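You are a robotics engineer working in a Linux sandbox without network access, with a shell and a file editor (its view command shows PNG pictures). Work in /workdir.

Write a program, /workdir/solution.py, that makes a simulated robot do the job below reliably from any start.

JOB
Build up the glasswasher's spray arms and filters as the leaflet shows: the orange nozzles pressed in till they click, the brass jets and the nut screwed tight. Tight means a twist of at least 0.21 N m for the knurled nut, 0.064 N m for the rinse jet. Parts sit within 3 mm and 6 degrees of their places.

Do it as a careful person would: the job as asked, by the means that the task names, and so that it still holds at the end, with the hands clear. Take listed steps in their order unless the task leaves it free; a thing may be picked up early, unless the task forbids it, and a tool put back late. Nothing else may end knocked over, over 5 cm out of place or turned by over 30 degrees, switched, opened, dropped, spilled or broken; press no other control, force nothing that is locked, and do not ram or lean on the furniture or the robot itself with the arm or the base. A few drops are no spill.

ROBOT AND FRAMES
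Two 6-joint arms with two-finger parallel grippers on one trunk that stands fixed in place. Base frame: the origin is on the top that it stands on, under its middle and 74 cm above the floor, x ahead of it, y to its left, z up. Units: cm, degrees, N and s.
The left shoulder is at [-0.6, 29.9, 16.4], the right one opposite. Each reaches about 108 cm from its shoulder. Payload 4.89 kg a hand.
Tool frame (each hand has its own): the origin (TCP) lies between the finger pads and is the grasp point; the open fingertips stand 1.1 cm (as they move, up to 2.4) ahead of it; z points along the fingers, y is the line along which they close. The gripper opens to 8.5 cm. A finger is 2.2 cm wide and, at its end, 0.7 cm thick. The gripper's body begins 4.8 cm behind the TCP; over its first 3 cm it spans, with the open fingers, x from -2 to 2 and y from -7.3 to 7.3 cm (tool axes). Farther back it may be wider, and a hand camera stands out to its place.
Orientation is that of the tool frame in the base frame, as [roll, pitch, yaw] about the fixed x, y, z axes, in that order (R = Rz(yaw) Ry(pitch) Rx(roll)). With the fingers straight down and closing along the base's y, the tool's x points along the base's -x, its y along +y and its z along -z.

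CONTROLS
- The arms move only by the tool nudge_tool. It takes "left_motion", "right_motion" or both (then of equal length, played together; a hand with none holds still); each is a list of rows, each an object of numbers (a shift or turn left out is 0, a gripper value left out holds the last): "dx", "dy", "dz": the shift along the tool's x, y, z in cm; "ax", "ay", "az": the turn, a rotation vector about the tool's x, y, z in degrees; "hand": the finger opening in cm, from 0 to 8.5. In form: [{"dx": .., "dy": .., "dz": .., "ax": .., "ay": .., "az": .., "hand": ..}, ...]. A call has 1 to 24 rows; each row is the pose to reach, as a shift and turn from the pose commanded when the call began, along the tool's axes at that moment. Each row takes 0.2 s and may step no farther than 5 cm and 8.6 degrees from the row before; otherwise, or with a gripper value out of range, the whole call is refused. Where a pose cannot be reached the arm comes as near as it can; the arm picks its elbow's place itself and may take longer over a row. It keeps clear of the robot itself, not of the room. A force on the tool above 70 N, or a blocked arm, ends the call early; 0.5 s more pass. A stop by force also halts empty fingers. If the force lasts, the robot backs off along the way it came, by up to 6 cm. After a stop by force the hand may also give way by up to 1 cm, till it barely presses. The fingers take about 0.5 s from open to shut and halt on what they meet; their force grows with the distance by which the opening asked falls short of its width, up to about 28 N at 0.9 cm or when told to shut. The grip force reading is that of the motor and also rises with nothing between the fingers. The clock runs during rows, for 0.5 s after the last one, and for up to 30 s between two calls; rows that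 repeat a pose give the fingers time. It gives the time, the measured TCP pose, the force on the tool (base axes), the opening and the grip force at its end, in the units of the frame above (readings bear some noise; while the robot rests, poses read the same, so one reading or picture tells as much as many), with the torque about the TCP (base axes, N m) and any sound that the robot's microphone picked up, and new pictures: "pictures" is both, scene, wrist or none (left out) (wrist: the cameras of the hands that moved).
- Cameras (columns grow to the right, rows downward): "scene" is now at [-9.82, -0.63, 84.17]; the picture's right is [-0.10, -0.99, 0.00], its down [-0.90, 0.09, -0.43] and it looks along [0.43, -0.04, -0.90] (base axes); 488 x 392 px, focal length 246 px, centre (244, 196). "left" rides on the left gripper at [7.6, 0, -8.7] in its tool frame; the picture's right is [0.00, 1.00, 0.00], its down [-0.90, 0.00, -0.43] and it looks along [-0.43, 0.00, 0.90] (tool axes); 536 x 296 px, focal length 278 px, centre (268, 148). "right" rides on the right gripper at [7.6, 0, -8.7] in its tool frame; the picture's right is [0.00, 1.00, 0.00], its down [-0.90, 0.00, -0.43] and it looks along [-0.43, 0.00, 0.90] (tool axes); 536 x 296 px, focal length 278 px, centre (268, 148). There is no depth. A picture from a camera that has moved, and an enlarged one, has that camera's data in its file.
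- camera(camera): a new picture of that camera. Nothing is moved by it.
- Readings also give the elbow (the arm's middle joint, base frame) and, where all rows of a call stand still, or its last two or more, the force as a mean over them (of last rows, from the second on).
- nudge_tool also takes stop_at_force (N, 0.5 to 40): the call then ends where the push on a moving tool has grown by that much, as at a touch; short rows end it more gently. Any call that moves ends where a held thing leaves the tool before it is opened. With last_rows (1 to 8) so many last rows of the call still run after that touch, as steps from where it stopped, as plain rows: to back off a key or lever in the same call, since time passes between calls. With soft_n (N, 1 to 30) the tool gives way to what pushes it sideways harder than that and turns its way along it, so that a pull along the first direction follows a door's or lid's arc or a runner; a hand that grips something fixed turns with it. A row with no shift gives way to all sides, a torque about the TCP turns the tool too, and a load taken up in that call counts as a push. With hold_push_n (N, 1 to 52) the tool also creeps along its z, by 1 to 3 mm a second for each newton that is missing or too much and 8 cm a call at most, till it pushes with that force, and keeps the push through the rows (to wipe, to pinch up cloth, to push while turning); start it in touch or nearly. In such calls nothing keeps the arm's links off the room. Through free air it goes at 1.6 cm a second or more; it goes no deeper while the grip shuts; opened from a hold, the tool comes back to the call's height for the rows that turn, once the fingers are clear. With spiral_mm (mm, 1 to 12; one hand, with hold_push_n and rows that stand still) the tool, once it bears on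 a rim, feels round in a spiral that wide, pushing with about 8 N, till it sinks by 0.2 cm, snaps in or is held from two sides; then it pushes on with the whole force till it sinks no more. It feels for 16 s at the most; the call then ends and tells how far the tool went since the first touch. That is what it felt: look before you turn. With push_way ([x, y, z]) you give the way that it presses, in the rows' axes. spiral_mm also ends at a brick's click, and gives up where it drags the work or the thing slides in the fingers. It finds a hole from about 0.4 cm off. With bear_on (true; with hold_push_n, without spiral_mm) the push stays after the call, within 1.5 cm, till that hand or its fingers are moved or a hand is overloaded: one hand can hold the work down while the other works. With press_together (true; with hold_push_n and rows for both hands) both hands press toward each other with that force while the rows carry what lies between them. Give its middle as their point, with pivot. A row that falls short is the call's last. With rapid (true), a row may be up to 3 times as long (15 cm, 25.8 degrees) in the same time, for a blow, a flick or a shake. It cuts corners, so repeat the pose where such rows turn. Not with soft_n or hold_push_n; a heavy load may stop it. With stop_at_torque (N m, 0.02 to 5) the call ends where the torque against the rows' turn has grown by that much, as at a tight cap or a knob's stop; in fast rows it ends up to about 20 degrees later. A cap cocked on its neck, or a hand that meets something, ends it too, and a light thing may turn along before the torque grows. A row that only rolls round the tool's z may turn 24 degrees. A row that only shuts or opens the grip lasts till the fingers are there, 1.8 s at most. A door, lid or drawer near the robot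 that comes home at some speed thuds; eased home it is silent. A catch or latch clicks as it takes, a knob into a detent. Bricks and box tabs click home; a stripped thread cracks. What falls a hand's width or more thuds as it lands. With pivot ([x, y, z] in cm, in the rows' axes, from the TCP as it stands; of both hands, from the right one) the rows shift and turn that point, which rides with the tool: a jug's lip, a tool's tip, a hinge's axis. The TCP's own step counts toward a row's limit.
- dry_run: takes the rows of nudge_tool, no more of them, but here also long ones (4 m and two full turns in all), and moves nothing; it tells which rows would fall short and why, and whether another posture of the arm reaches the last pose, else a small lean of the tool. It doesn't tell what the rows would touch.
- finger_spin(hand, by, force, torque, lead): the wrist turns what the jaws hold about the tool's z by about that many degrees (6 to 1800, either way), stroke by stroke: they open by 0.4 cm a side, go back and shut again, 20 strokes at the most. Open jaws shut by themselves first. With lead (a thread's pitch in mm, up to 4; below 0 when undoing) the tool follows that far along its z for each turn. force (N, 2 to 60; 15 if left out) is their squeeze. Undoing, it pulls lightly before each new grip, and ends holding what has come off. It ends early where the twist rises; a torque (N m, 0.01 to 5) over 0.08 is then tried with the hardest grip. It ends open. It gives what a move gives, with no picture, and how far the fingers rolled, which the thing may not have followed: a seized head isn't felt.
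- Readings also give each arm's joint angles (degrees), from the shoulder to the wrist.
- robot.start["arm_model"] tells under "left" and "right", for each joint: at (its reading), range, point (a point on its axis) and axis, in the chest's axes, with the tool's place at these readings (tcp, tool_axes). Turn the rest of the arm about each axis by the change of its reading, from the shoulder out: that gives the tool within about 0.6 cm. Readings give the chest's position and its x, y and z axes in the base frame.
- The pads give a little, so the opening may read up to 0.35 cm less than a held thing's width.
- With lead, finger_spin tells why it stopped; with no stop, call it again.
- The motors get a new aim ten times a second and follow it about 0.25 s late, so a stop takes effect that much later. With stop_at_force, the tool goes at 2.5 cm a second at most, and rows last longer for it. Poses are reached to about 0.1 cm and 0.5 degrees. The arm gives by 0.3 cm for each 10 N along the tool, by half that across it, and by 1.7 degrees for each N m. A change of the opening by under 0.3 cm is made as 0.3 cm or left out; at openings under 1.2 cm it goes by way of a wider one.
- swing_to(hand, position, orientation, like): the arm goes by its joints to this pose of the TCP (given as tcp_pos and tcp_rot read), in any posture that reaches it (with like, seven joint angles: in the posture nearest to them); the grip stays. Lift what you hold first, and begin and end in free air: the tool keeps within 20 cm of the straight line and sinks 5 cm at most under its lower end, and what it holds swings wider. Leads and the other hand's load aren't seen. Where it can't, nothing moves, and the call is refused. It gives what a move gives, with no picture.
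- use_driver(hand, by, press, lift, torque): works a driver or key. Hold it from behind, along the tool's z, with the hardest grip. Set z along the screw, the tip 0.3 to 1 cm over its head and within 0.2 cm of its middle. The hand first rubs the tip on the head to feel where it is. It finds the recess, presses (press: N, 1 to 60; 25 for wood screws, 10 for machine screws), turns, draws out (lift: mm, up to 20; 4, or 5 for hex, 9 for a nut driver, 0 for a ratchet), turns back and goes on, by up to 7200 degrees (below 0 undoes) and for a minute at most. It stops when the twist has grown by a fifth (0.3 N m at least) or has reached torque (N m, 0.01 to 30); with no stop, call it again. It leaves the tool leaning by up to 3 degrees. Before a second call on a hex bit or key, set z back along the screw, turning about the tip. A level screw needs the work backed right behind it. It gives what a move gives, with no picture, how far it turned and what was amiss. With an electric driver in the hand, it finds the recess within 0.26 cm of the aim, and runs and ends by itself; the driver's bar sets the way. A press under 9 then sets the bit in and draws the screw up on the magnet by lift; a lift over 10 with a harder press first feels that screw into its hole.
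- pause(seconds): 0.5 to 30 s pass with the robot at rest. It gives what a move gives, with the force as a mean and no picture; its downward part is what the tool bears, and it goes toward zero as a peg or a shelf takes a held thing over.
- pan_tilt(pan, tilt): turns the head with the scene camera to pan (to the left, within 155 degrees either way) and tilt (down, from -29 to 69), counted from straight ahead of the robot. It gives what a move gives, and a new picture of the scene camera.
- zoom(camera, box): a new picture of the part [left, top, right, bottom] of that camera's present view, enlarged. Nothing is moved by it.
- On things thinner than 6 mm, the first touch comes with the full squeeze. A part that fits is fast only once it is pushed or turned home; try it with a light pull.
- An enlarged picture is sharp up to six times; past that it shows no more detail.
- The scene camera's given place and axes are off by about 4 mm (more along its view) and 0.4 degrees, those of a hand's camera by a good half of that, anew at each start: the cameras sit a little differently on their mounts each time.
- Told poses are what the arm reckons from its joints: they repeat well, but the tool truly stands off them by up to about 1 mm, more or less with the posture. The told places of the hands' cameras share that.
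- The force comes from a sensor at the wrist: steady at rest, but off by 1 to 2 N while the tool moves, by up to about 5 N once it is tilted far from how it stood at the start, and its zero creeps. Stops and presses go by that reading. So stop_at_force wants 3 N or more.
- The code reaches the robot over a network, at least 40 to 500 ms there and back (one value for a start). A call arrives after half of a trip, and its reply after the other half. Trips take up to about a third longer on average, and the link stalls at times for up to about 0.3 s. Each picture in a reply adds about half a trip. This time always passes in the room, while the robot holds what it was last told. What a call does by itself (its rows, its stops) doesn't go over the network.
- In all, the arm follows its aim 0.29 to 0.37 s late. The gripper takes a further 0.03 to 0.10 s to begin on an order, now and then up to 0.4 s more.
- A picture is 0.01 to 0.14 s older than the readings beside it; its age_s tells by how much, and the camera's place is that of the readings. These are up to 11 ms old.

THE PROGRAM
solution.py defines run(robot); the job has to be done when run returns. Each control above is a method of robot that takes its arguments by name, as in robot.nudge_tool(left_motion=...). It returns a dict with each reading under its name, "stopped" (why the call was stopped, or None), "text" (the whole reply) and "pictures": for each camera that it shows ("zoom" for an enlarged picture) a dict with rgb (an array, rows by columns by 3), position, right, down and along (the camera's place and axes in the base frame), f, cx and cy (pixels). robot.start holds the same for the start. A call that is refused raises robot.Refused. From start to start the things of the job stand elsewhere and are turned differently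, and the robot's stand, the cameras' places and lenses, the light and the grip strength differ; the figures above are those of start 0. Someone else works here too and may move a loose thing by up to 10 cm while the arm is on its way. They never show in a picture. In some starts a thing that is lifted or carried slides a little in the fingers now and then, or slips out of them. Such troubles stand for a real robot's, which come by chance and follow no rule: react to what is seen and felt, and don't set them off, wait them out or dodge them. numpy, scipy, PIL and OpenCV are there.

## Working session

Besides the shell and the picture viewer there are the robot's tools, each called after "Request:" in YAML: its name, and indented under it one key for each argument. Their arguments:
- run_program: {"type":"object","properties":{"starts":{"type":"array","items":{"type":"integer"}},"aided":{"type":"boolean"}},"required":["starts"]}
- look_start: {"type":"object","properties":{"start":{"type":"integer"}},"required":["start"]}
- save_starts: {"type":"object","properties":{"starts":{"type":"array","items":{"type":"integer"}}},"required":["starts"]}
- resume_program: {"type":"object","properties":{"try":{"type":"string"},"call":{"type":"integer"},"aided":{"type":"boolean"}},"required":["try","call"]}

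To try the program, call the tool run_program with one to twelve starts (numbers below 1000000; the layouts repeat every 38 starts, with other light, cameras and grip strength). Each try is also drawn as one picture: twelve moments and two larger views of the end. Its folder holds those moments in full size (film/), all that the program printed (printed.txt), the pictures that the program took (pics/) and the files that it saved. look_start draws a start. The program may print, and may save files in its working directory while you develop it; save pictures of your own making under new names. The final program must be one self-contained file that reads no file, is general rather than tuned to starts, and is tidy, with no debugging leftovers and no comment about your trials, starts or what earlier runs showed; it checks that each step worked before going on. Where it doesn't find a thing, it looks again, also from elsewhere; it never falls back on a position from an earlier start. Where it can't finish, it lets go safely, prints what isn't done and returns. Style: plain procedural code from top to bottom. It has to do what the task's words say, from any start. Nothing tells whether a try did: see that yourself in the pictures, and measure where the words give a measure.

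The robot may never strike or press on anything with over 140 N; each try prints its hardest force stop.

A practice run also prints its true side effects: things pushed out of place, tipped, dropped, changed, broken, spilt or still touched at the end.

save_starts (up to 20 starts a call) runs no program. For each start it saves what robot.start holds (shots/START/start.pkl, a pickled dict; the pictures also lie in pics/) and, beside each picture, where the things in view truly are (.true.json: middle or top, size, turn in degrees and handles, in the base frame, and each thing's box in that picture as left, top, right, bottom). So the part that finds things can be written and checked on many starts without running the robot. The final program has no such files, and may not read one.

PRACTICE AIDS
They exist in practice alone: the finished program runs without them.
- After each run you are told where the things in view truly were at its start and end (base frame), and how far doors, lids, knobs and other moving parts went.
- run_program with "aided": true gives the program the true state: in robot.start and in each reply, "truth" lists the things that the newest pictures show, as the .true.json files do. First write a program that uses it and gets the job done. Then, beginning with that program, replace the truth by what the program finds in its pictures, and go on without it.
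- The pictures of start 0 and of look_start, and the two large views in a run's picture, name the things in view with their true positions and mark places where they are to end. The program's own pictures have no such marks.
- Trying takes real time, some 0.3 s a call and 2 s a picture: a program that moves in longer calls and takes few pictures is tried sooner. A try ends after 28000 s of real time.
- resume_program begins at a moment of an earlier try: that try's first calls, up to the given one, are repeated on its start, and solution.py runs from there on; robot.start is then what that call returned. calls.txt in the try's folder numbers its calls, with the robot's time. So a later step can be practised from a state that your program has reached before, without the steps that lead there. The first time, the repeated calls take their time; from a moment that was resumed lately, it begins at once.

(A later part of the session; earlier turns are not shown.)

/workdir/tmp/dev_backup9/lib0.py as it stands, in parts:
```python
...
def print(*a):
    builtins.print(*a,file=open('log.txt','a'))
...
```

View /workdir/tmp/m.png

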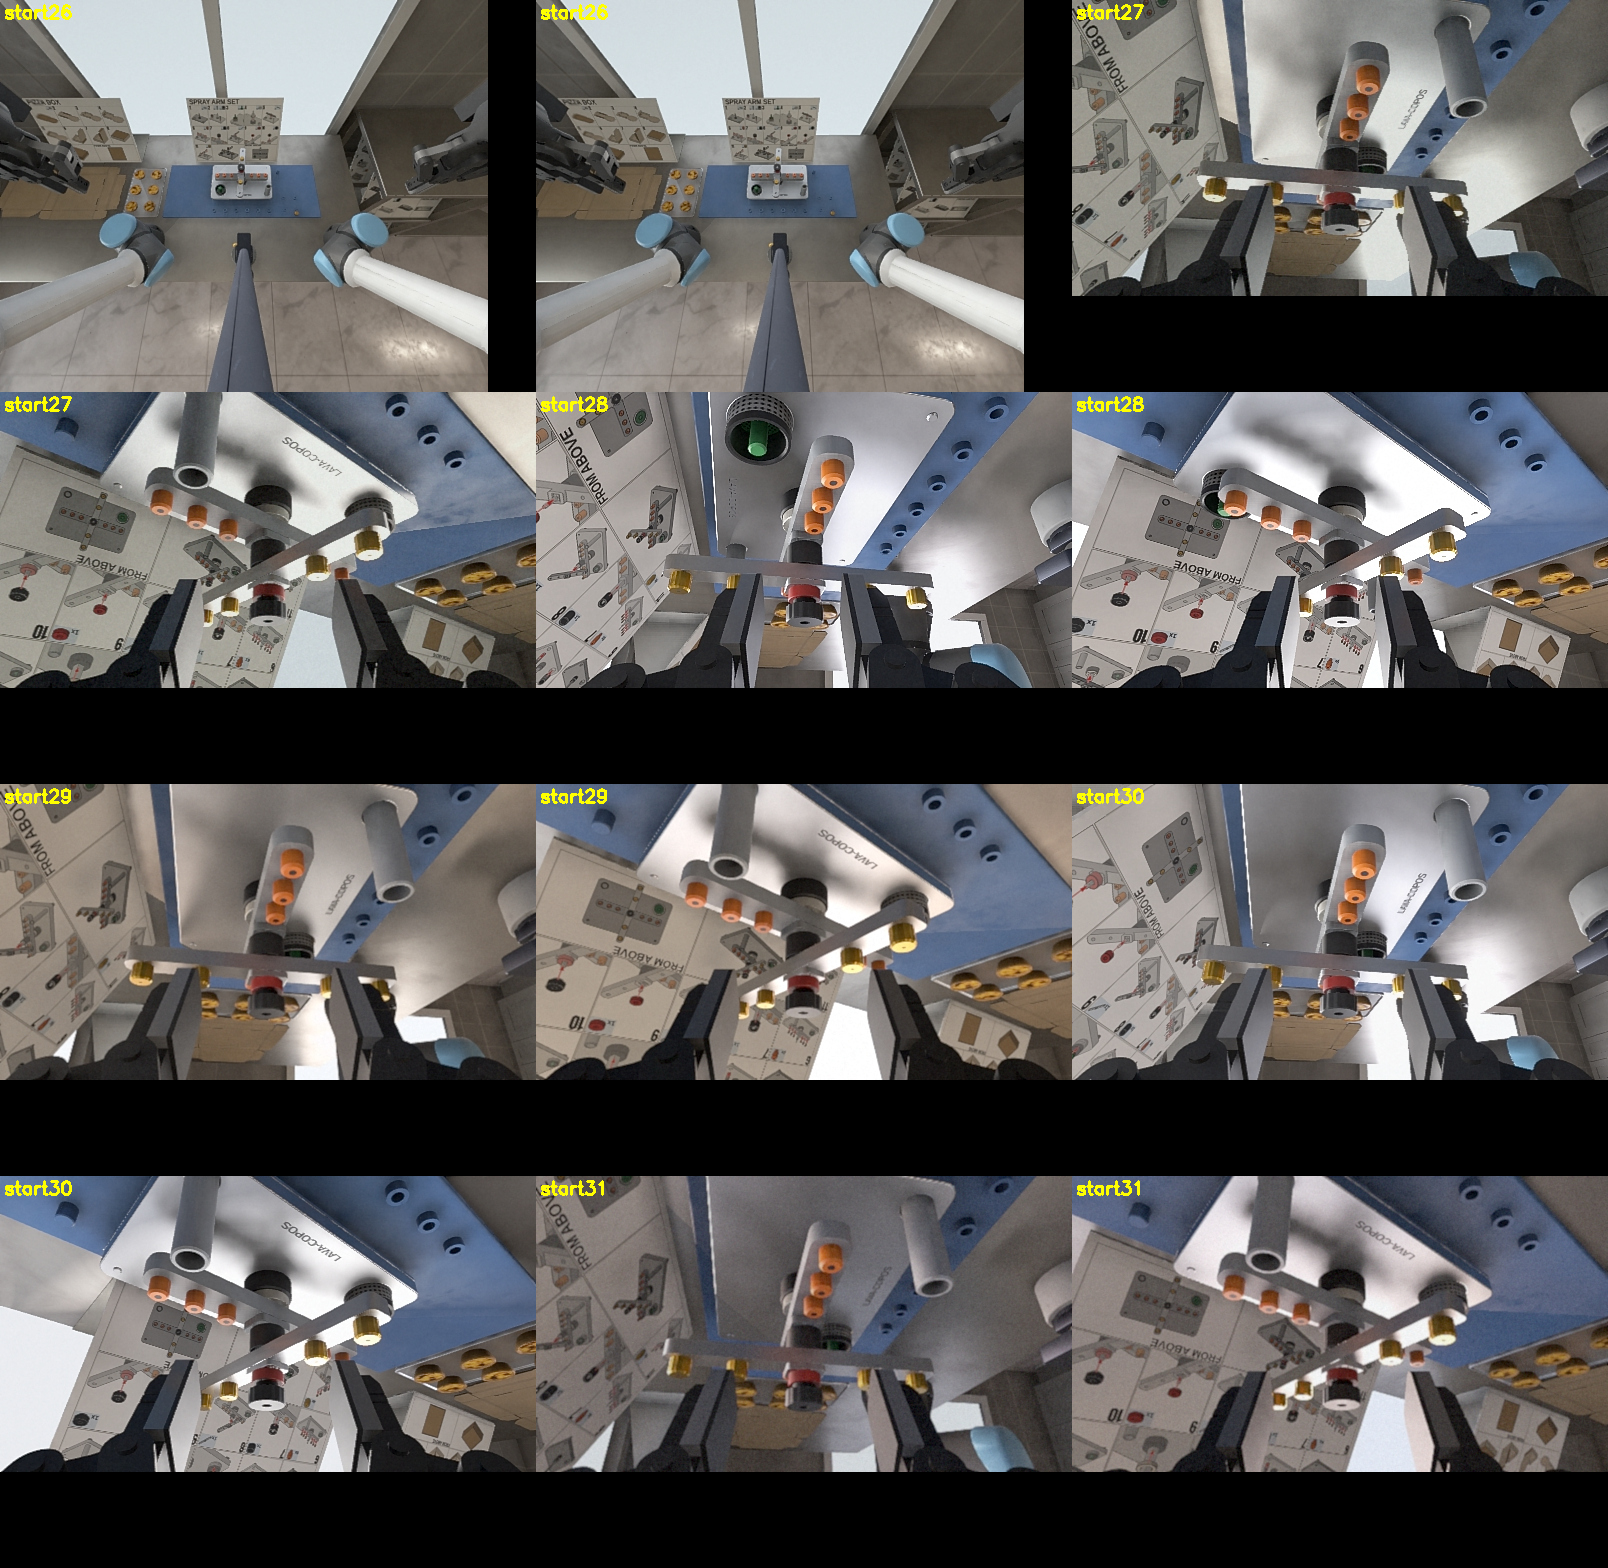

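```bash
cd /workdir; grep -nE "#" solution.py | grep -v "# -----" | cut -c1-150 | sed -n 14,80p; grep -niE "start [0-9]|trial|debug|truth|open\(|pickle|run 0" solution.py; python -m pyflakes solution.py 2>/dev/null; python - <<'E'
import ast,re
src=open('/workdir/solution.py').read(); t=ast.parse(src)
names=[n.name for n in t.body if isinstance(n,(ast.FunctionDef,ast.ClassDef))]+[x.id for n in t.body if isinstance(n,ast.Assign) for tg in n.targets for x in ast.walk(tg) if isinstance(x,ast.Name)]
print([n for n in names if len(re.findall(r'\b%s\b'%n,src))<2])
E
```

```text
31:REFUTED = []   # (kind, point) where a close look did not find that kind
32:BUMPED = []    # the tool's poses that the fingers could not get to, or at which they missed
171:TRAY = box((-15, 38, -3), (14, 70, 3))     # beside the board, with tarts on it
221:TABLE = (-11, 64), (-51, 48)                  # where parts are looked for
222:ROOM = [box((-40, -90, -9), (90, 90, 0)),     # the table
223:        box((66, -90, 0), (90, 90, 120)),     # the window
224:        box((18, -90, 0), (90, -59, 120)),    # the shelf
225:        box((40, 48, 0), (90, 90, 30)),       # the next job's things
1255:# kind -> half width, the heights between which it is gripped, and how low fingers may reach at its place
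1262:# name -> what takes it, its pose there, and how far over that it meets the rim and is free to move sideways
1274:# kind -> how far over its place it comes to bear before it is pressed or screwed home
1277:# kind -> the twist to which it is screwed in, and the twist that it then has to withstand, in N m
1357:            bulge = np.ptp(y[(np.abs(x) < 0.95) & (z < 0.2)]) - np.ptp(pinched)  # past the tips, so it may pop out
1808:    inside = 0.6 - 0.035 * abs(SEATS[name][1][0, 3])  # the arm rocks, the more the farther out it is pressed
['run']
```

Request:
run_program:
  starts: [32,33,34,35,36,37]

```text
start 32: the program ran to its end; ended at 2805 s after 992 calls; force stops 0; side effects: none; picture: runs/054_start32/film.png
truly, at the start (base frame, cm): sump plate middle [33.3, 1.0, 8.9], turned -90.0 degrees; filter cup middle [40.2, -21.9, 3.1], turned -89.0 degrees; fine sieve middle [47.0, -28.8, 2.1], turned 83.0 degrees; overflow pipe middle [39.5, -16.8, 5.7], turned -90.0 degrees; wash arm middle [30.5, 21.5, 2.4], turned 0.0 degrees; rinse arm middle [37.9, 30.0, 2.2], turned 158.0 degrees; thrust washer middle [41.8, -42.8, 0.5], turned -67.0 degrees; spray arm leaflet middle [56.4, 1.0, 13.3], turned -90.0 degrees; blue parts board middle [30.5, 1.0, 1.4], turned -90.0 degrees
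truly, at the end (base frame, cm): sump plate middle [33.3, 1.1, 8.9], turned -90.0 degrees; filter cup middle [28.1, 10.6, 4.9], turned -43.0 degrees; fine sieve middle [28.1, 10.6, 5.5], turned 172.0 degrees; overflow pipe middle [26.6, -10.5, 7.5], turned -104.0 degrees; bearing ring middle [33.2, 1.1, 7.1], turned -15.0 degrees; wash arm middle [33.3, 1.0, 8.8], turned -90.0 degrees; spacer sleeve middle [33.2, 1.0, 11.1], turned -26.0 degrees; rinse arm middle [33.3, 1.1, 13.2], turned 179.0 degrees; thrust washer middle [33.2, 1.0, 14.6], turned 8.0 degrees; knurled nut middle [33.3, 1.1, 16.1], turned -146.0 degrees; wash nozzle middle [33.3, 11.7, 9.4], turned 64.0 degrees; wash nozzle middle [33.2, -6.6, 9.4], turned 122.0 degrees; wash nozzle middle [33.2, -3.5, 9.5], turned -103.0 degrees; wash nozzle middle [33.3, 8.6, 9.4], turned 43.0 degrees; wash nozzle middle [33.3, 5.5, 9.5], turned -104.0 degrees; rinse jet middle [43.8, 1.0, 14.0], turned -40.0 degrees
wash nozzle 1: the fingers missed the wash nozzle
knurled nut: tight at 0.27 N m
rinse jet 1: tight at 0.09 N m
rinse jet 2: tight at 0.10 N m
rinse jet 3: tight at 0.12 N m
rinse jet 4: tight at 0.11 N m
knurled nut: tight at 0.35 N m
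Clicks heard: 6
All parts are in their places.

start 33: the program ran to its end; ended at 2863 s after 982 calls; force stops 0; side effects: none; picture: runs/054_start33/film.png
truly, at the start (base frame, cm): sump plate middle [33.3, 1.0, 8.9], turned -90.0 degrees; filter cup middle [47.2, -34.8, 1.9], turned 150.0 degrees; overflow pipe middle [35.2, -19.2, 5.7], turned 48.0 degrees; bearing ring middle [30.1, -16.9, 1.7], turned 2.0 degrees; wash arm middle [27.0, 21.2, 2.4], turned 176.0 degrees; spacer sleeve middle [37.2, -29.9, 2.3], turned 49.0 degrees; rinse arm middle [35.4, 32.3, 2.2], turned 18.0 degrees; thrust washer middle [40.0, -43.0, 0.5], turned -116.0 degrees; knurled nut middle [25.7, -31.0, 2.2], turned -90.0 degrees; spray arm leaflet middle [56.4, 1.0, 13.3], turned -90.0 degrees; blue parts board middle [30.5, 1.0, 1.4], turned -90.0 degrees
truly, at the end (base frame, cm): sump plate middle [33.3, 1.0, 8.9], turned -90.0 degrees; filter cup middle [28.1, 10.5, 4.9], turned 180.0 degrees; fine sieve middle [28.1, 10.4, 5.5], turned -154.0 degrees; overflow pipe middle [26.6, -10.5, 7.5], turned 64.0 degrees; bearing ring middle [33.3, 1.1, 7.1], turned 58.0 degrees; wash arm middle [33.3, 1.0, 8.8], turned 90.0 degrees; spacer sleeve middle [33.3, 1.0, 11.1], turned 64.0 degrees; rinse arm middle [33.3, 1.1, 13.2], turned 0.0 degrees; thrust washer middle [33.3, 1.0, 14.6], turned -41.0 degrees; knurled nut middle [33.3, 1.0, 16.1], turned 176.0 degrees; wash nozzle middle [33.3, -3.5, 9.5], turned -174.0 degrees; wash nozzle middle [33.3, 5.5, 9.5], turned -93.0 degrees; wash nozzle middle [33.3, -6.6, 9.5], turned -26.0 degrees; wash nozzle middle [33.3, 8.6, 9.5], turned 3.0 degrees; wash nozzle middle [33.3, 11.7, 9.5], turned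 12.0 degrees; rinse jet middle [43.8, 1.0, 14.0], turned 115.0 degrees
bearing ring: the bearing ring has moved
knurled nut: tight at 0.27 N m
rinse jet 1: tight at 0.09 N m
rinse jet 2: tight at 0.11 N m
rinse jet 3: tight at 0.11 N m
rinse jet 4: tight at 0.10 N m
knurled nut: tight at 0.25 N m
Clicks heard: 6
All parts are in their places.

start 34: the program ran to its end; ended at 2696 s after 1003 calls; force stops 0; side effects: none; picture: runs/054_start34/film.png
truly, at the start (base frame, cm): sump plate middle [33.3, 1.0, 8.9], turned -90.0 degrees; filter cup middle [39.5, -36.5, 2.6], turned 46.0 degrees; fine sieve middle [30.1, -38.6, 2.1], turned 90.0 degrees; overflow pipe middle [39.5, -16.8, 5.7], turned -90.0 degrees; bearing ring middle [40.7, -22.5, 1.7], turned 75.0 degrees; wash arm middle [30.5, 21.5, 2.4], turned 0.0 degrees; spacer sleeve middle [29.3, -22.5, 2.3], turned -108.0 degrees; rinse arm middle [27.1, 33.1, 2.2], turned 5.0 degrees; thrust washer middle [51.1, -34.2, 0.5], turned -22.0 degrees; spray arm leaflet middle [56.2, 4.2, 13.3], turned -90.0 degrees; blue parts board middle [30.5, 1.0, 1.4], turned -90.0 degrees
truly, at the end (base frame, cm): sump plate middle [33.3, 1.1, 8.9], turned -90.0 degrees; filter cup middle [28.1, 10.6, 4.9], turned 157.0 degrees; fine sieve middle [28.1, 10.6, 5.5], turned 179.0 degrees; overflow pipe middle [26.7, -10.4, 7.5], turned -104.0 degrees; bearing ring middle [33.2, 1.1, 7.1], turned 102.0 degrees; wash arm middle [33.2, 1.1, 8.8], turned -90.0 degrees; spacer sleeve middle [33.3, 1.1, 11.1], turned -138.0 degrees; rinse arm middle [33.3, 1.1, 13.2], turned 0.0 degrees; thrust washer middle [33.3, 1.0, 14.6], turned 33.0 degrees; knurled nut middle [33.3, 1.1, 16.1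], turned -77.0 degrees; wash nozzle middle [33.3, 8.7, 9.5], turned 117.0 degrees; wash nozzle middle [33.3, 5.6, 9.5], turned -4.0 degrees; wash nozzle middle [33.2, -6.5, 9.6], turned -135.0 degrees; wash nozzle middle [33.2, -3.4, 9.5], turned 66.0 degrees; wash nozzle middle [33.3, 11.8, 9.4], turned 34.0 degrees; rinse jet middle [27.5, 1.1, 14.0], turned -170.0 degrees
wash nozzle 4: the wash nozzle slipped from the fingers
wash nozzle 4: the fingers did not get round the wash nozzle
wash nozzle 4: the fingers did not get round the wash nozzle
knurled nut: tight at 0.31 N m
rinse jet 1: tight at 0.09 N m
rinse jet 2: tight at 0.10 N m
rinse jet 3: tight at 0.10 N m
rinse jet 4: tight at 0.12 N m
knurled nut: tight at 0.26 N m
Clicks heard: 6
All parts are in their places.

start 35: the program ran to its end; ended at 3187 s after 1021 calls; force stops 0; side effects: none; picture: runs/054_start35/film.png
truly, at the start (base frame, cm): sump plate middle [33.3, 1.0, 8.9], turned -90.0 degrees; filter cup middle [46.4, -32.9, 2.5], turned 2.0 degrees; fine sieve middle [41.6, -39.3, 2.1], turned -14.0 degrees; overflow pipe middle [42.8, -16.0, 5.7], turned 1.0 degrees; bearing ring middle [34.4, -44.1, 0.5], turned -69.0 degrees; wash arm middle [30.5, 21.5, 2.4], turned 0.0 degrees; spacer sleeve middle [47.7, -23.9, 1.6], turned -94.0 degrees; rinse arm middle [27.8, 27.0, 2.2], turned 2.0 degrees; knurled nut middle [15.3, -18.3, 1.2], turned -17.0 degrees; spray arm leaflet middle [56.4, 1.0, 13.3], turned -90.0 degrees; blue parts board middle [30.5, 1.0, 1.4], turned -90.0 degrees
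truly, at the end (base frame, cm): sump plate middle [33.2, 1.0, 8.9], turned -90.0 degrees; filter cup middle [28.1, 10.5, 4.9], turned 62.0 degrees; fine sieve middle [28.1, 10.5, 5.5], turned 76.0 degrees; overflow pipe middle [26.7, -10.5, 7.5], turned -14.0 degrees; bearing ring middle [33.3, 1.0, 7.1], turned -56.0 degrees; wash arm middle [33.2, 1.0, 8.8], turned -90.0 degrees; spacer sleeve middle [33.2, 1.0, 11.1], turned -150.0 degrees; rinse arm middle [33.2, 1.0, 13.2], turned 0.0 degrees; thrust washer middle [33.2, 1.1, 14.6], turned -8.0 degrees; knurled nut middle [33.2, 1.0, 16.1], turned -107.0 degrees; wash nozzle middle [33.2, 8.6, 9.5], turned 37.0 degrees; wash nozzle middle [33.1, 11.7, 9.4], turned 24.0 degrees; wash nozzle middle [33.3, -6.6, 9.5], turned -72.0 degrees; wash nozzle middle [33.2, 5.5, 9.5], turned 94.0 degrees; wash nozzle middle [33.3, -3.5, 9.6], turned 151.0 degrees; rinse jet middle [39.0, 1.0, 14.0], turned -58.0 degrees
wash nozzle 2: the wash nozzle has moved
knurled nut: tight at 0.37 N m
rinse jet 1: tight at 0.09 N m
rinse jet 2: tight at 0.10 N m
rinse jet 3: tight at 0.11 N m
rinse jet 4: tight at 0.11 N m
knurled nut: tight at 0.29 N m
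Clicks heard: 6
All parts are in their places.

start 36: the program ran to its end; ended at 114 s after 62 calls; force stops 0; side effects: none; picture: runs/054_start36/film.png
truly, at the start (base frame, cm): sump plate middle [33.3, -49.0, 8.9], turned -90.0 degrees; filter cup middle [39.9, -73.7, 3.1], turned 110.0 degrees; fine sieve middle [47.3, -81.7, 2.1], turned -35.0 degrees; overflow pipe middle [39.5, -66.8, 5.7], turned -90.0 degrees; bearing ring middle [16.4, -91.0, 0.5], turned 95.0 degrees; wash arm middle [30.5, -28.5, 2.4], turned 0.0 degrees; spacer sleeve middle [33.8, -70.0, 2.3], turned -4.0 degrees; rinse arm middle [34.6, -21.6, 2.2], turned -175.0 degrees; thrust washer middle [33.8, -86.3, 1.4], turned 179.0 degrees; tart middle [38.4, -6.7, 1.4], turned 15.0 degrees; tart middle [38.4, 1.6, 1.4], turned -42.0 degrees; pizza box leaflet middle [56.4, 24.0, 13.3], turned -90.0 degrees; pizza box right front ear middle [41.9, 16.4, 0.2], turned to -0.0 degrees (shut 90.0, open 0.0); tart middle [30.0, -6.7, 1.4], turned -99.0 degrees; tart middle [30.0, 1.6, 1.4], turned -156.0 degrees; baking tray middle [30.0, -2.6, 0.4], turned 90.0 degrees
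truly, at the end (base frame, cm): sump plate middle [33.3, -49.0, 8.9], turned -90.0 degrees; filter cup middle [39.9, -73.7, 3.1], turned 110.0 degrees; fine sieve middle [47.3, -81.7, 2.1], turned -35.0 degrees; overflow pipe middle [39.5, -66.8, 5.7], turned -90.0 degrees; bearing ring middle [16.4, -91.0, 0.5], turned 95.0 degrees; wash arm middle [30.5, -28.5, 2.4], turned 0.0 degrees; spacer sleeve middle [33.8, -70.0, 2.3], turned -4.0 degrees; rinse arm middle [34.6, -21.6, 2.2], turned -175.0 degrees; thrust washer middle [33.8, -86.3, 1.4], turned 179.0 degrees; knurled nut middle [14.1, -81.3, 1.5], turned -90.0 degrees; wash nozzle middle [14.8, -33.3, 0.8], turned -110.0 degrees; wash nozzle middle [24.4, -67.0, 2.0], turned -76.0 degrees; wash nozzle middle [21.4, -16.5, 2.0], turned -141.0 degrees; wash nozzle middle [10.6, -55.9, 0.8], turned 50.0 degrees; wash nozzle middle [14.4, -62.8, 0.8], turned 119.0 degrees; wash nozzle middle [9.8, -72.5, 0.8], turned -137.0 degrees
truly, parts that move: pizza box right front ear turns from 90 (shut) to 0 (open) degrees: -0 at the start, -0 to -0 on the way, -0 at the end
plate: no free way for the right arm
plate: no free way for the right arm
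plate: no free way for the right arm
plate: no free way for the right arm
plate: no free way for the right arm
plate: no free way for the right arm
plate: no free way for the right arm
plate: no free way for the right arm
plate: no free way for the right arm
plate: there is no room to look at the plate
plate: there is no room to look at the plate
plate: there is no room to look at the plate
Clicks heard: 0
Not done: overflow pipe, filter cup, fine sieve, bearing ring, wash arm, wash nozzle 1, wash nozzle 2, wash nozzle 3, wash nozzle 4, wash nozzle 5, wash nozzle 6, spacer sleeve, rinse arm, thrust washer, knurled nut, rinse jet 1, rinse jet 2, rinse jet 3, rinse jet 4, the last check

start 37: the program ran to its end; ended at 3055 s after 964 calls; force stops 0; side effects: none; picture: runs/054_start37/film.png
truly, at the start (base frame, cm): sump plate middle [33.3, 1.0, 8.9], turned -90.0 degrees; filter cup middle [39.9, -27.2, 3.1], turned -149.0 degrees; fine sieve middle [32.7, -18.0, 3.3], turned -63.0 degrees; overflow pipe middle [42.2, -17.9, 5.7], turned 0.0 degrees; bearing ring middle [37.0, -40.1, 0.5], turned -109.0 degrees; wash arm middle [30.5, 21.5, 2.4], turned 0.0 degrees; spacer sleeve middle [48.3, -31.2, 1.1], turned -98.0 degrees; rinse arm middle [37.7, 33.0, 2.2], turned 171.0 degrees; knurled nut middle [22.9, -26.3, 2.2], turned -164.0 degrees; spray arm leaflet middle [56.0, -3.4, 13.3], turned -90.0 degrees; blue parts board middle [30.5, 1.0, 1.4], turned -90.0 degrees
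truly, at the end (base frame, cm): sump plate middle [33.2, 1.1, 8.9], turned -90.0 degrees; filter cup middle [28.1, 10.5, 4.9], turned -134.0 degrees; fine sieve middle [28.1, 10.5, 5.5], turned -4.0 degrees; overflow pipe middle [26.6, -10.4, 7.5], turned 14.0 degrees; bearing ring middle [33.3, 1.1, 7.1], turned -91.0 degrees; wash arm middle [33.3, 1.0, 8.8], turned -90.0 degrees; spacer sleeve middle [33.3, 1.0, 11.1], turned -66.0 degrees; rinse arm middle [33.2, 1.1, 13.2], turned -180.0 degrees; thrust washer middle [33.2, 1.1, 14.6], turned -141.0 degrees; knurled nut middle [33.2, 1.1, 16.1], turned 128.0 degrees; wash nozzle middle [33.3, -3.5, 9.5], turned 57.0 degrees; wash nozzle middle [33.3, -6.5, 9.5], turned -139.0 degrees; wash nozzle middle [33.3, 11.7, 9.5], turned -15.0 degrees; wash nozzle middle [33.3, 8.6, 9.5], turned -122.0 degrees; wash nozzle middle [33.3, 5.5, 9.5], turned -109.0 degrees; rinse jet middle [27.4, 1.0, 14.0], turned 102.0 degrees
filter cup: the filter cup is not where it was
knurled nut: tight at 0.25 N m
rinse jet 1: tight at 0.10 N m
rinse jet 2: tight at 0.09 N m
rinse jet 3: tight at 0.12 N m
rinse jet 4: tight at 0.16 N m
knurled nut: tight at 0.30 N m
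Clicks heard: 6
All parts are in their places.
```

Request:
look_start:
  start: 36

```text
clock: 0.0
left_tcp_pos: [56.0, -3.51, 32.23]
left_tcp_rot: [-180.0, 0.0, 180.0]
left_wrist_force: [0.0, 0.0, 0.0]
left_wrist_torque: [0.0, 0.0, 0.0]
left_gripper_width: 8.52
left_gripper_force: 0.1
left_joint angles: [30.9, 23.7, 0.0, 64.7, 88.4, 90.0, 30.8]
left_elbow: [20.31, 32.59, 55.3]
right_tcp_pos: [35.1, -89.14, 28.88]
right_tcp_rot: [180.0, 0.0, -180.0]
right_wrist_force: [0.0, 0.0, 0.0]
right_wrist_torque: [0.0, 0.0, 0.0]
right_gripper_width: 8.52
right_gripper_force: 0.1
right_joint angles: [-72.4, 6.6, 0.0, 91.5, 98.1, 90.0, -72.4]
right_elbow: [8.21, -46.49, 58.6]
chest position: [0.0, 0.0, 16.39]
chest axes: [[1.0, 0.0004, 0.0], [-0.0004, 1.0, 0.0], [0.0, 0.0, 1.0]]
head pan, tilt: [-34.3, 63.7]
pictures: runs/055_start36/pics/000_scene.png, runs/055_start36/pics/000_right.png, runs/055_start36/pics/000_left.png
```

```bash
cd /workdir; cat dev/p5_find.py
```

```text
# ---------------------------------------------------------------- finding things

PARTS = {kind: kind for kind in ("overflow pipe", "filter cup", "fine sieve", "bearing ring", "wash arm",
                                 "spacer sleeve", "rinse arm", "thrust washer", "knurled nut")}
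PARTS.update({"wash nozzle %d" % (i + 1): "wash nozzle" for i in range(6)})
PARTS.update({"rinse jet %d" % (i + 1): "rinse jet" for i in range(4)})
TWO_SIDED = ("overflow pipe", "bearing ring", "spacer sleeve", "thrust washer")
ARMS = ("wash arm", "rinse arm")
FLAT_RINGS = ("bearing ring", "thrust washer", "knurled nut")


def middle_of(kind):
    shape = SHAPES[kind]
    return np.array([0, 0, (shape["low"] + shape["high"]) / 2 if "low" in shape else HUB_TOP])


def size_of(kind):
    shape = SHAPES[kind]
    return np.hypot(shape["radius"], (shape["high"] - shape["low"]) / 2) if "tubes" in shape else 12.3


def solids_of(names):
    return [solid for name in names for solid in placed(SHAPES[WORLD[name]["kind"]]["solids"], WORLD[name]["pose"])]


def place_of(thing):
    return carry(thing["pose"], middle_of(thing["kind"]))


def lean_of(pose):
    return angle(pose[:3, 2], np.array([0, 0, 1.0]))


def floor_at(points):
    """The height of the table, the board or the plate under points."""
    points = np.asarray(points, float)
    heights = np.zeros(points.shape[:-1])
    for name, half, top in (("board", (14, 36), BOARD_TOP), ("plate", (9, 14), PLATE_TOP)):
        if name in WORLD:
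            over = (np.abs(carry(inverse(WORLD[name]["pose"]), points)[..., :2]) < half).all(-1)
            heights = np.where(over, WORLD[name]["pose"][2, 3] + top, heights)
    return heights


def resting(kind, yaw, lean):
    """A part's pose at rest on the plane z = 0, with its middle over the origin."""
    pose = turn("z", yaw) @ turn("y", lean) @ shift(*-middle_of(kind))
    if kind in ARMS and lean == 90:
        return shift(z=SHAPES[kind]["radius"]) @ pose @ turn("z", 90)
    if "tubes" not in SHAPES[kind]:
        return shift(z=middle_of(kind)[2]) @ pose
    corners = [(x, 0, z) for outer, _, low, high in SHAPES[kind]["tubes"] for z in (low, high) for x in (-outer, outer)]
    return shift(z=-carry(pose, corners)[:, 2].min()) @ pose


def settled(kind, pose):
    """A pose made exact where the part plainly rests flat; a part that is alike at both ends points up."""
    if kind not in PARTS.values():
        return pose
    middle = carry(pose, middle_of(kind))
    if kind in TWO_SIDED and pose[2, 2] < 0:
        pose = pose @ shift(z=SHAPES[kind]["high"]) @ turn("x", 180)
    for lean in (0, 90, 180):
        yaw = heading(pose[:3, 2] if lean == 90 else pose[:3, 0])
        flat = shift(*middle[:2], floor_at(middle)) @ resting(kind, yaw, lean)
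        if abs(lean_of(pose) - lean) < 5 and length(carry(flat, middle_of(kind)) - middle) < 0.4:
            return flat
    return pose


def on_the_level(pose, sideways, yaw):
    """The spread of a twist that keeps a thing's height and lean."""
    return np.r_[sideways * np.sqrt(1.0001 - pose[2, :3] ** 2), yaw * np.abs(pose[2, :3])]


def ways_to_rest(kind, toppled):
    """The headings and leans in which a part is looked for."""
    if kind == "plate":
        return [(yaw, 0) for yaw in np.arange(0, 360, 2.5)]
    if kind in ARMS:
        return [(yaw, 0) for yaw in np.arange(0, 180, 2.5)] + [(yaw, 90) for yaw in np.arange(0, 360, 2.5)] * toppled
    lying = [(yaw, 109 if kind == "fine sieve" else 90) for yaw in range(0, 360, 18)]
    if kind in ("wash nozzle", "rinse jet"):
        leans = [40] * (kind == "rinse jet") + [135] * toppled
        return [(0, 0), (0, 180)] + lying + [(yaw, lean) for lean in leans for yaw in range(0, 360, 30)]
    leaning = [(yaw, lean) for lean in (20, 42) for yaw in range(0, 360, 45)] * (kind != "overflow pipe")
    return [(0, 0)] + leaning + (lying + [(0, 180)]) * (toppled or kind == "spacer sleeve")


def ways_to_lean(kind):
    """Headings and leans that cover the ways in which a part may lean on something."""
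    if "holes" in SHAPES[kind]:
        return [(yaw, lean) for lean in range(3, 45, 6) for yaw in range(0, 360, 4)]
    step = min(25, 45 / size_of(kind))
    return [(yaw, lean) for lean in np.arange(0, 91 if kind in TWO_SIDED else 181, step)
            for yaw in np.arange(0, 360, step / (np.sin(np.radians(lean)) + 0.01))]


def rescaled(view, factor):
    rgb = cv2.resize(smoothed(view, max(0.3, 0.4 / factor)), None, fx=factor, fy=factor)
    return dict(view, rgb=rgb, f=view["f"] * factor, centre=(view["centre"] + 0.5) * factor - 0.5, cache={})


def direction_maps(view, kind, border):
    """How much each pixel looks like an inner edge, or like the outline, for 16 directions of its normal."""
    image = smoothed(view, 0.8)
    level = cv2.blur(image.mean(2), (7, 7)) + 30
    shade = cv2.GaussianBlur(tint(kind, image).astype("f4"), (0, 0), 0.6)
    slopes, rises = ([cv2.Sobel(one, -1, *order) / 4 for order in ((1, 0), (0, 1))] for one in (image, shade))
    maps = np.zeros((32, *np.add(level.shape, 2 * border)), "f2")
    inside = maps[:, border:-border, border:-border]
    for i in range(8):
        c, s = float(np.cos(i * np.pi / 8)), float(np.sin(i * np.pi / 8))
        across, along = (length(a * slopes[0] + b * slopes[1]) / level for a, b in ((c, s), (-s, c)))
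        inner = cv2.GaussianBlur(across / (across + 0.15) - 0.7 * along / (along + 0.15), (0, 0), 0.8)
        rise = c * rises[0] + s * rises[1]
        rise = cv2.GaussianBlur(0.5 * rise / (np.abs(rise) + 0.2), (0, 0), 0.8)
        inside[i] = inside[i + 8] = 0.6 * inner
        inside[i + 16], inside[i + 24] = inner - rise, inner + rise
    return maps


def likely_pixels(view, kind, scale):
    """Where the middle of this kind of thing may be, by colour or by darkness."""
    image = smoothed(view, 0.8)
    if kind in HUES:
        return cv2.GaussianBlur(tint(kind, image), (0, 0), 0.6 * scale) > 0.15
    square = np.ones((int(6 * scale),) * 2, "u1")
    if kind == "bearing ring":
        ratio = (cv2.morphologyEx(image.min(2), cv2.MORPH_OPEN, square) + 5) / (image.min(2) + 5)
        return cv2.GaussianBlur(ratio, (0, 0), scale) < 0.93
    ratio = (image.max(2) + 5) / (cv2.morphologyEx(image.max(2), cv2.MORPH_CLOSE, square) + 5)
    if kind == "overflow pipe" or (kind in ARMS and kind in TRIES):
        return ratio > 0
    return cv2.GaussianBlur(ratio, (0, 0), (0.3 if kind in ARMS else 0.8) * scale) < 0.8


def in_sight(view, points):
    """Which points lie on the table with nothing big, no finger and no part that is in its place before them."""
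    big = ROOM[1:] + view.get("blockers", []) + solids_of({"leaflet"} & set(WORLD))
    big += placed([TRAY], WORLD["board"]["pose"]) + [upper_arm(hand, PARKED)[2] for hand in SIDE]
    eye = eye_pose(view)
    rays = eye[:3, 3] - points
    low, high = np.transpose(TABLE)
    shown = ((points[:, :2] > low) & (points[:, :2] < high)).all(1)
    for solids, depth, reaches in ((big, 0.9, np.arange(11) ** 1.7), (solids_of(SEATED), 0, range(16))):
        for reach in reaches if solids else ():
            shown &= distances(points + np.minimum(1, reach / length(rays))[:, None] * rays, packed(solids)) > -depth
    if view["camera"] in SIDE:
        shown &= -rays @ eye[:3, 1] < 0.28 * length(rays)
        for reach in np.arange(7, 15, 0.5):
            shown &= distances(eye[:3, 3] - reach * rays / length(rays)[:, None], packed(view["blockers"])) > 0.2
    return shown


def changes(view, earlier):
    """The points of the table at which two pictures from the head differ."""
    points = np.mgrid[slice(*TABLE[0], 0.5), slice(*TABLE[1], 0.5), 0:1].reshape(3, -1).T
    points[:, 2] = floor_at(points) + 0.8
    now, then = (cv2.remap(smoothed(one, 3), project(one, points)[None].astype("f4"), None, cv2.INTER_LINEAR)[0]
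                 for one in (view, earlier))
    ratios = np.log((now + 15) / (then + 15))
    return points[length(ratios - np.median(ratios, 0)) > 0.25]


def brightness(view, points):
    """How bright a picture is close round each point, as a share of how bright it is in all."""
    image, angles = smoothed(view, 1).max(2) + 10, np.arange(12) * np.pi / 6
    circle = 1.25 * np.c_[np.cos(angles), np.sin(angles)] @ eye_pose(view)[:3, :2].T
    columns, rows = project(view, points[:, None] + circle).T
    return np.median(ndimage.map_coordinates(image, (rows, columns), order=0, mode="nearest"), 0) / np.median(image)


def credit(view, kind, points):
    """How far a match at each point is believed: less where none is expected, least where one was refuted."""
    factors = 1 - 0.5 * ramp(brightness(view, points), 0.62, 0.9) if kind in DARK else np.ones(len(points))
    if "expected" in view:
        factors[view["expected"].query(points[:, :2])[0] > 0.8] = 0.85
    for point in [point for other, point in REFUTED if other == kind]:
        factors[length((points - point)[:, :2]) < 1.5] *= 0 if view["camera"] == "scene" else 0.9
    return factors


def steadiness(kind, pose):
    """Less than one for a ring on its rim: it seldom stays so, and many shadows look like it."""
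    on_rim = abs(lean_of(pose) - 90) < 30
    return 0.78 if on_rim and kind in FLAT_RINGS else 0.9 if on_rim and kind == "spacer sleeve" else 1.0


def elbow_room(kind, pose, others):
    """Less than one for a loose part that would reach into the plate or into one of these parts."""
    balls = moved_balls(pose, part_balls(kind))
    return 1 - 0.5 * ramp(-distances(balls[:, :3], packed(solids_of(["plate", *others]))).min(), 0.2, 0.6)


def candidates(view, kind, ways, count, near=None):
    """The poses at which a kind's edges match a picture best; near is (point, radius) to search only there."""
    reference = np.array([33.0, 0, 0]) if near is None else near[0]
    scale = 14 if kind in ("wash nozzle", "rinse jet") else 10 if "tubes" in SHAPES[kind] else 6
    view = rescaled(view, scale / pixel_scale(view, shift(*reference)))
    rows, columns = np.nonzero(likely_pixels(view, kind, scale)[::2, ::2])
    pixels = np.c_[columns, rows] * 2
    rise = middle_of(kind)[2] - SHAPES[kind].get("low", 0)
    floors = floor_at(at_height(view, pixels, BOARD_TOP + rise))
    if reference[2] - size_of(kind) > floor_at(reference) + 0.3:
        floors[:] = reference[2] - rise
    points = at_height(view, pixels, floors[:, None] + rise)
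    allowed = np.ones(len(points), bool) if near is None else length((points - near[0])[:, :2]) < near[1]
    allowed[allowed] = in_sight(view, points[allowed])
    pixels, points, floors = pixels[allowed], points[allowed], floors[allowed]
    factors = credit(view, kind, points)
    maps = direction_maps(view, kind, 120)
    cell_size = length(eye_pose(view)[:3, 3] - reference) / (6 if scale > 6 else 3)
    cells = np.rint((points - reference)[:, :2] / cell_size) @ (1, 100)
    found = []
    for cell in np.unique(cells):
        own = np.flatnonzero(cells == cell)
        centre = points[own].mean(0)
        for yaw, lean in ways:
            rest = resting(kind, yaw, lean)
            lift = carry(rest, middle_of(kind))[2]
            pose = shift(*centre[:2], floors[own].mean()) @ rest
            _, edge, normals, flags = seen_edges(dict(view, blockers=[]), kind, pose, anywhere=True)
            few = slice(None, None, len(edge) // 70 + 1)
            offsets = np.rint(edge - project(view, carry(pose, middle_of(kind))))[few].astype(int).clip(-119, 119) + 120
            layers = np.rint(np.arctan2(normals[:, 1], normals[:, 0]) * 8 / np.pi).astype(int) % 16 + 16 * flags
            scores = maps[layers[few], pixels[own, 1:] + offsets[:, 1], pixels[own, :1] + offsets[:, 0]]
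            scores = scores.mean(1, "f4") * factors[own] * steadiness(kind, pose)
            for _ in range(3):
                best = own[scores.argmax()]
                spot = at_height(view, pixels[best], floors[best] + lift)
                found.append((scores.max(), shift(*spot[:2], floors[best]) @ rest))
                scores[length(pixels[own] - pixels[best]) < scale] = -1
    chosen = []
    for score, pose in sorted(found, key=lambda pair: -pair[0]):
        same = [other for other in chosen
                if length((carry(pose, middle_of(kind)) - carry(other, middle_of(kind)))[:2]) < 1]
        if score > 0.05 and len(chosen) < count and len(same) < (3 if near is None else 6) and all(
                angle(pose[:3, 2], other[:3, 2]) > 30 for other in same):
            chosen.append(pose)
    return chosen


def freedom(kind, sideways, upward, lean):
    """The spread of a part's twist: turned parts have no turn of their own."""
    if "tubes" in SHAPES[kind]:
        return [sideways, sideways, max(sideways, upward), lean, lean, 0]
    return [sideways, sideways, upward, lean / 3, lean / 5, 2 * sideways + 0.5]


def find_board(view):
    rows, columns = np.nonzero(cv2.GaussianBlur(tint("board", smoothed(view, 2)), (0, 0), 2)[::3, ::3] > 0.3)
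    points = at_height(view, np.c_[columns, rows] * 3, BOARD_TOP)[:, :2]
    blue = np.histogram2d(*points.T, bins=(np.arange(0, 71), np.arange(-60, 61)))[0] > 3
    covered = ndimage.uniform_filter(blue.astype(float), (28, 72), mode="constant")
    if covered.max() < 0.25:
        raise Setback("the parts board is not to be seen")
    middle = np.argwhere(covered > covered.max() - 0.005).mean(0) - (0, 60)
    (x, y), _, yaw = cv2.minAreaRect(points[(np.abs(points - middle) < (17, 39)).all(1)].astype("f4"))
    pose = fit([view], "board", shift(x, y) @ turn("z", (yaw + 45) % 90 - 45), [1, 1, 0.3, 0, 0, 1], 2)[0]
    pose[2, 3] = 0
    WORLD["board"] = dict(kind="board", pose=pose)


def find_leaflet(view):
    pose = WORLD["board"]["pose"] @ shift(26)
    for offsets, reach in (([(x, y) for x in (-4, 0, 4) for y in range(-15, 16, 3)], 3),
                           ([(x, 0) for x in np.arange(-3, 3.1, 0.5)], 0.7)):
        fits = [fit([view, view["whole"]], "leaflet", pose @ shift(*offset), [reach / 2] * 2 + [0, 0, 0, 2], reach)
                for offset in offsets]
        pose = max(fits, key=lambda one: one[2])[0]
    WORLD["leaflet"] = dict(kind="leaflet", pose=pose)


def find_plate(view):
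    guesses = candidates(view, "plate", ways_to_rest("plate", False), 3, (WORLD["board"]["pose"][:3, 3], 24))
    found = sightings(view, "plate", guesses)
    if not found or found[0][0] < 0.4:
        raise Setback("the sump plate is not to be seen")
    pose = found[0][1]
    WORLD["plate"] = dict(kind="plate", pose=shift(*pose[:2, 3], BOARD_TOP) @ turn("z", heading(pose[:3, 0])))


def sightings(view, kind, guesses):
    """Guessed poses fitted to the picture, as (match, pose), the best first."""
    fits = [fit([view], kind, pose, freedom(kind, 0.2, 0.2, 6), 0.5) for pose in guesses]
    return sorted(((match, settled(kind, pose)) for pose, match, _ in fits), key=lambda pair: -pair[0])


def in_line(view, place, others):
    """Whether a place is seen in the same direction as one of the others."""
    ray = eye_pose(view)[:3, 3] - place
    return any(length(np.cross(ray, other - place)) < 1.1 * length(ray) for other in others)


def assign(view, wanted, near=None):
    """Find the wanted parts in a picture, none of them where a known part is, and note them."""
    taken = [place_of(thing) for name, thing in WORLD.items() if name not in wanted and name in PARTS]
    spots, best = [], {}
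    for kind in sorted({PARTS[name] for name in wanted}):
        names = [name for name in PARTS if PARTS[name] == kind]
        guesses = candidates(view, kind, ways_to_rest(kind, any(map(TRIES.get, names))), 14 + 2 * len(names), near)
        guesses += [WORLD[name]["pose"] for name in names if name in wanted and name in WORLD]
        for match, pose in sightings(view, kind, guesses):
            place = carry(pose, middle_of(kind))
            match *= elbow_room(kind, pose, SEATED)
            match *= (match > 0.68) * credit(view, kind, place[None])[0] * steadiness(kind, pose)
            if match > 0.5 and not in_line(view, place, taken):
                if not any(length((place - spot)[:2]) < 1.3 for spot in spots):
                    spots.append(place)
                best.setdefault((kind, np.argmin([length((place - spot)[:2]) for spot in spots])), (match, pose))
    matches = np.array([[best.get((PARTS[name], i), (0,))[0] for i in range(len(spots))] for name in wanted])
    for name in wanted:
        WORLD.pop(name, None)
    for row, column in zip(*linear_sum_assignment(matches ** 3, maximize=True)):
        if matches[row, column]:
            WORLD[wanted[row]] = dict(kind=PARTS[wanted[row]], pose=best[PARTS[wanted[row]], column][1])
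            WORLD[wanted[row]]["match"] = matches[row, column]  #D


def lowered(view, name, pose):
    """A part's pose moved along the line of sight to the lowest place where it is in view and has room."""
    middle, pack = carry(pose, middle_of(PARTS[name])), packed(solids_of(set(WORLD) - {name}) + ROOM[:1])
    ray = eye_pose(view)[:3, 3] - middle
    steps = ray / ray[2] * (np.arange(0.4, 20, 0.1)[:, None] - middle[2])
    balls = moved_balls(pose, part_balls(PARTS[name]))
    gaps = distances((balls[:, :3] + steps[:, None]).reshape(-1, 3), pack).reshape(len(steps), -1) - balls[:, 3] / 1.5
    return shift(*steps[np.argmax((gaps.min(1) > -0.15) & in_sight(view, middle + steps))]) @ pose


def hunches(view, name):
    """Poses in which a part may be leaning on other things or lying on top of them, the likeliest first."""
    kind, found, chosen = PARTS[name], [], []
    known = [place_of(thing) for thing in WORLD.values() if thing["kind"] == kind]
    for near in (None, (carry(WORLD["plate"]["pose"], (0, 0, 9.5)), 16)):
        for _, pose in sightings(view, kind, candidates(view, kind, ways_to_lean(kind), 24, near)):
            pose, match, _ = fit([view], kind, lowered(view, name, pose), freedom(kind, 0.2, 0.2, 10), 0.5)
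            place = carry(pose, middle_of(kind))
            if match > 0.6 and not in_line(view, place, known):
                found.append((match * credit(view, kind, place[None])[0], place, pose))
    for _, place, pose in sorted(found, key=lambda one: -one[0]):
        if all(length(place - carry(other, middle_of(kind))) > 1.2 for other in chosen):
            chosen.append(pose)
    return chosen


def neighbours(name, point, within=10):
    """The solids of the other things near a point."""
    skipped = [name, "leaflet"] + [held for held, _ in HELD.values()]
    solids = solids_of(other for other in WORLD if other not in skipped) + HEAD_STAND[:3]
    return [solid for solid in solids if distances(point[None], packed([solid]))[0] < within]


def measure(views, name):
    """A part's pose from close pictures, and the share of its edges that the worse of them shows."""
    thing = WORLD[name]
    kind, place = thing["kind"], place_of(thing)
    blockers = [solid for solid in neighbours(name, place) if solid[1][0] > 2 or solid[1][2] > 1.5]
    ways = ways_to_rest(kind, True)
    guesses = [thing["pose"]] + [pose for view in views for pose in candidates(view, kind, ways, 4, (place, 1.3))]
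    fits = []
    for _ in range(3):
        for reach in (0.9, 0.5):
            fits += [fit(views, kind, guess, freedom(kind, 0.4 * reach, 0.5 * reach, 9 * reach), reach, blockers)
                     for guess in guesses]
            best = [pose for pose, _, _ in sorted(fits, key=lambda one: -one[2])[:3]]
            guesses = best + [pose @ shift(z=height) @ turn("x", 180) for pose in best
                              for height in {SHAPES[kind]["high"], 2 * middle_of(kind)[2]}]
        pose, match, _ = fit(views, kind, best[0], freedom(kind, 0.1, 0.1, 3), 0.25, blockers)
        if match > 0.75:
            break
        middle = shift(*carry(pose, middle_of(kind))) @ turn("z", RANDOM.uniform(0, 360))
        guesses = [middle @ turn("z", yaw) @ turn("y", lean) @ shift(*-middle_of(kind))
                   for yaw, lean in (*ways, *RANDOM.permutation(ways_to_lean(kind))[:15])]
        if kind in ARMS:
            guesses = [thing["pose"] @ from_twist(RANDOM.normal(0, (1, 0.3, 1, 10, 4, 1))) for _ in range(20)]
    return settled(kind, pose), match
```

View /workdir/runs/055_start36/pics/000_scene.png

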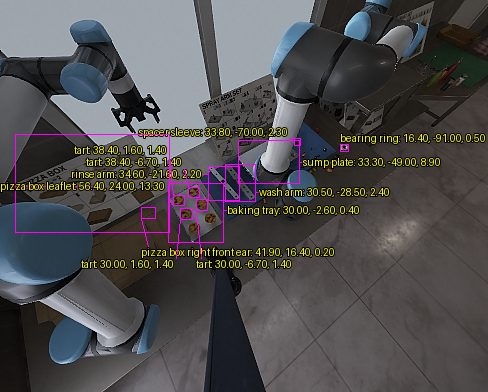

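View /workdir/runs/054_start36/film.png

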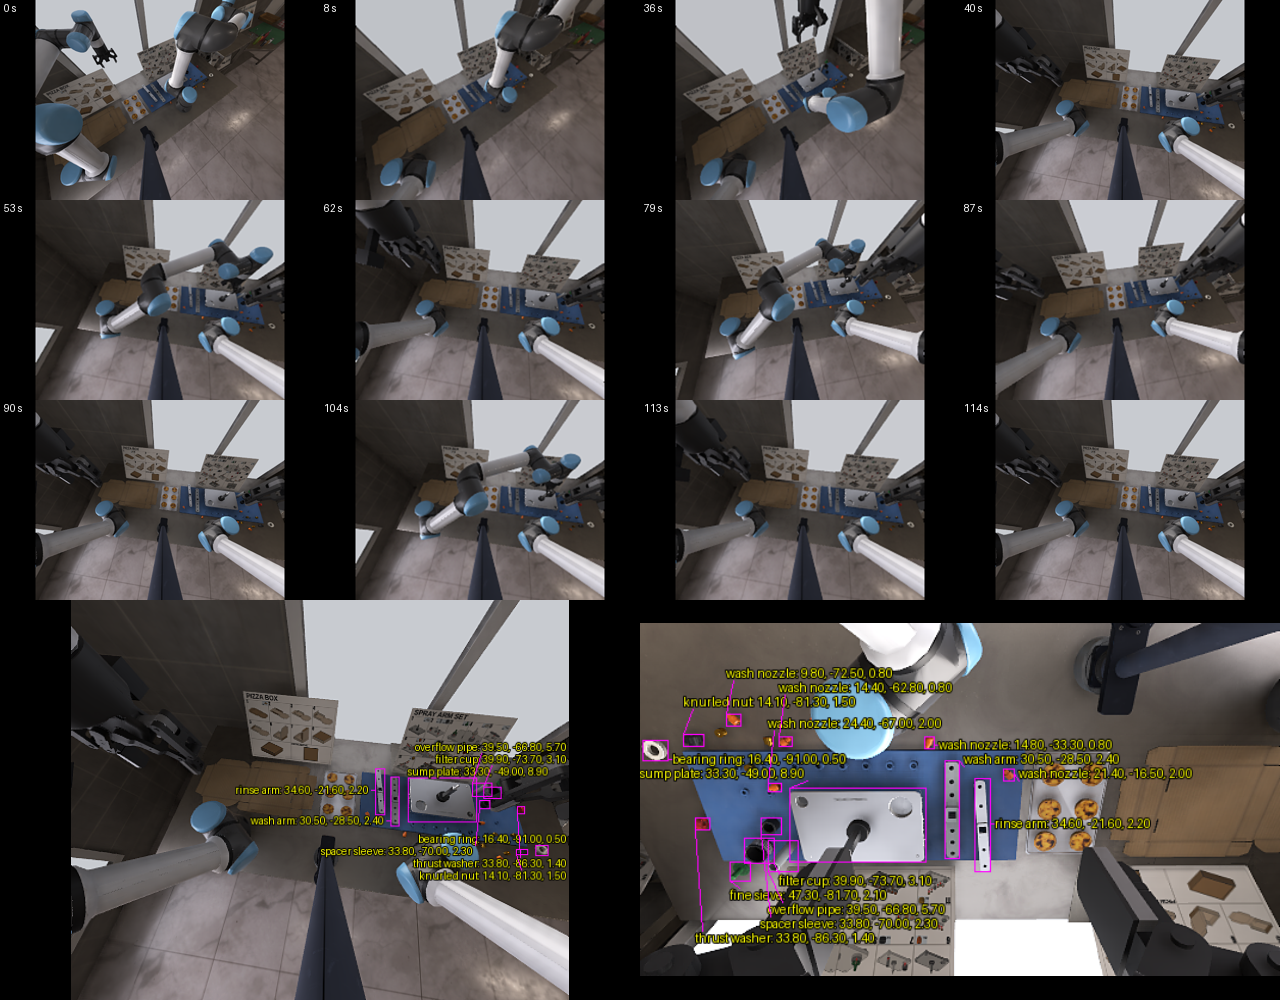

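View /workdir/runs/055_start36/pics/000_right.png

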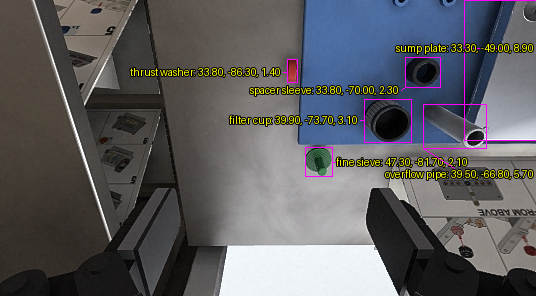

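Request:
save_starts:
  starts: [36,74,112,150]

```text
shots/36: start.pkl, pics/000_scene.true.json, pics/000_right.true.json, pics/000_left.true.json
shots/74: start.pkl, pics/000_scene.true.json, pics/000_right.true.json, pics/000_left.true.json
shots/112: start.pkl, pics/000_scene.true.json, pics/000_right.true.json, pics/000_left.true.json
shots/150: start.pkl, pics/000_scene.true.json, pics/000_right.true.json, pics/000_left.true.json
```

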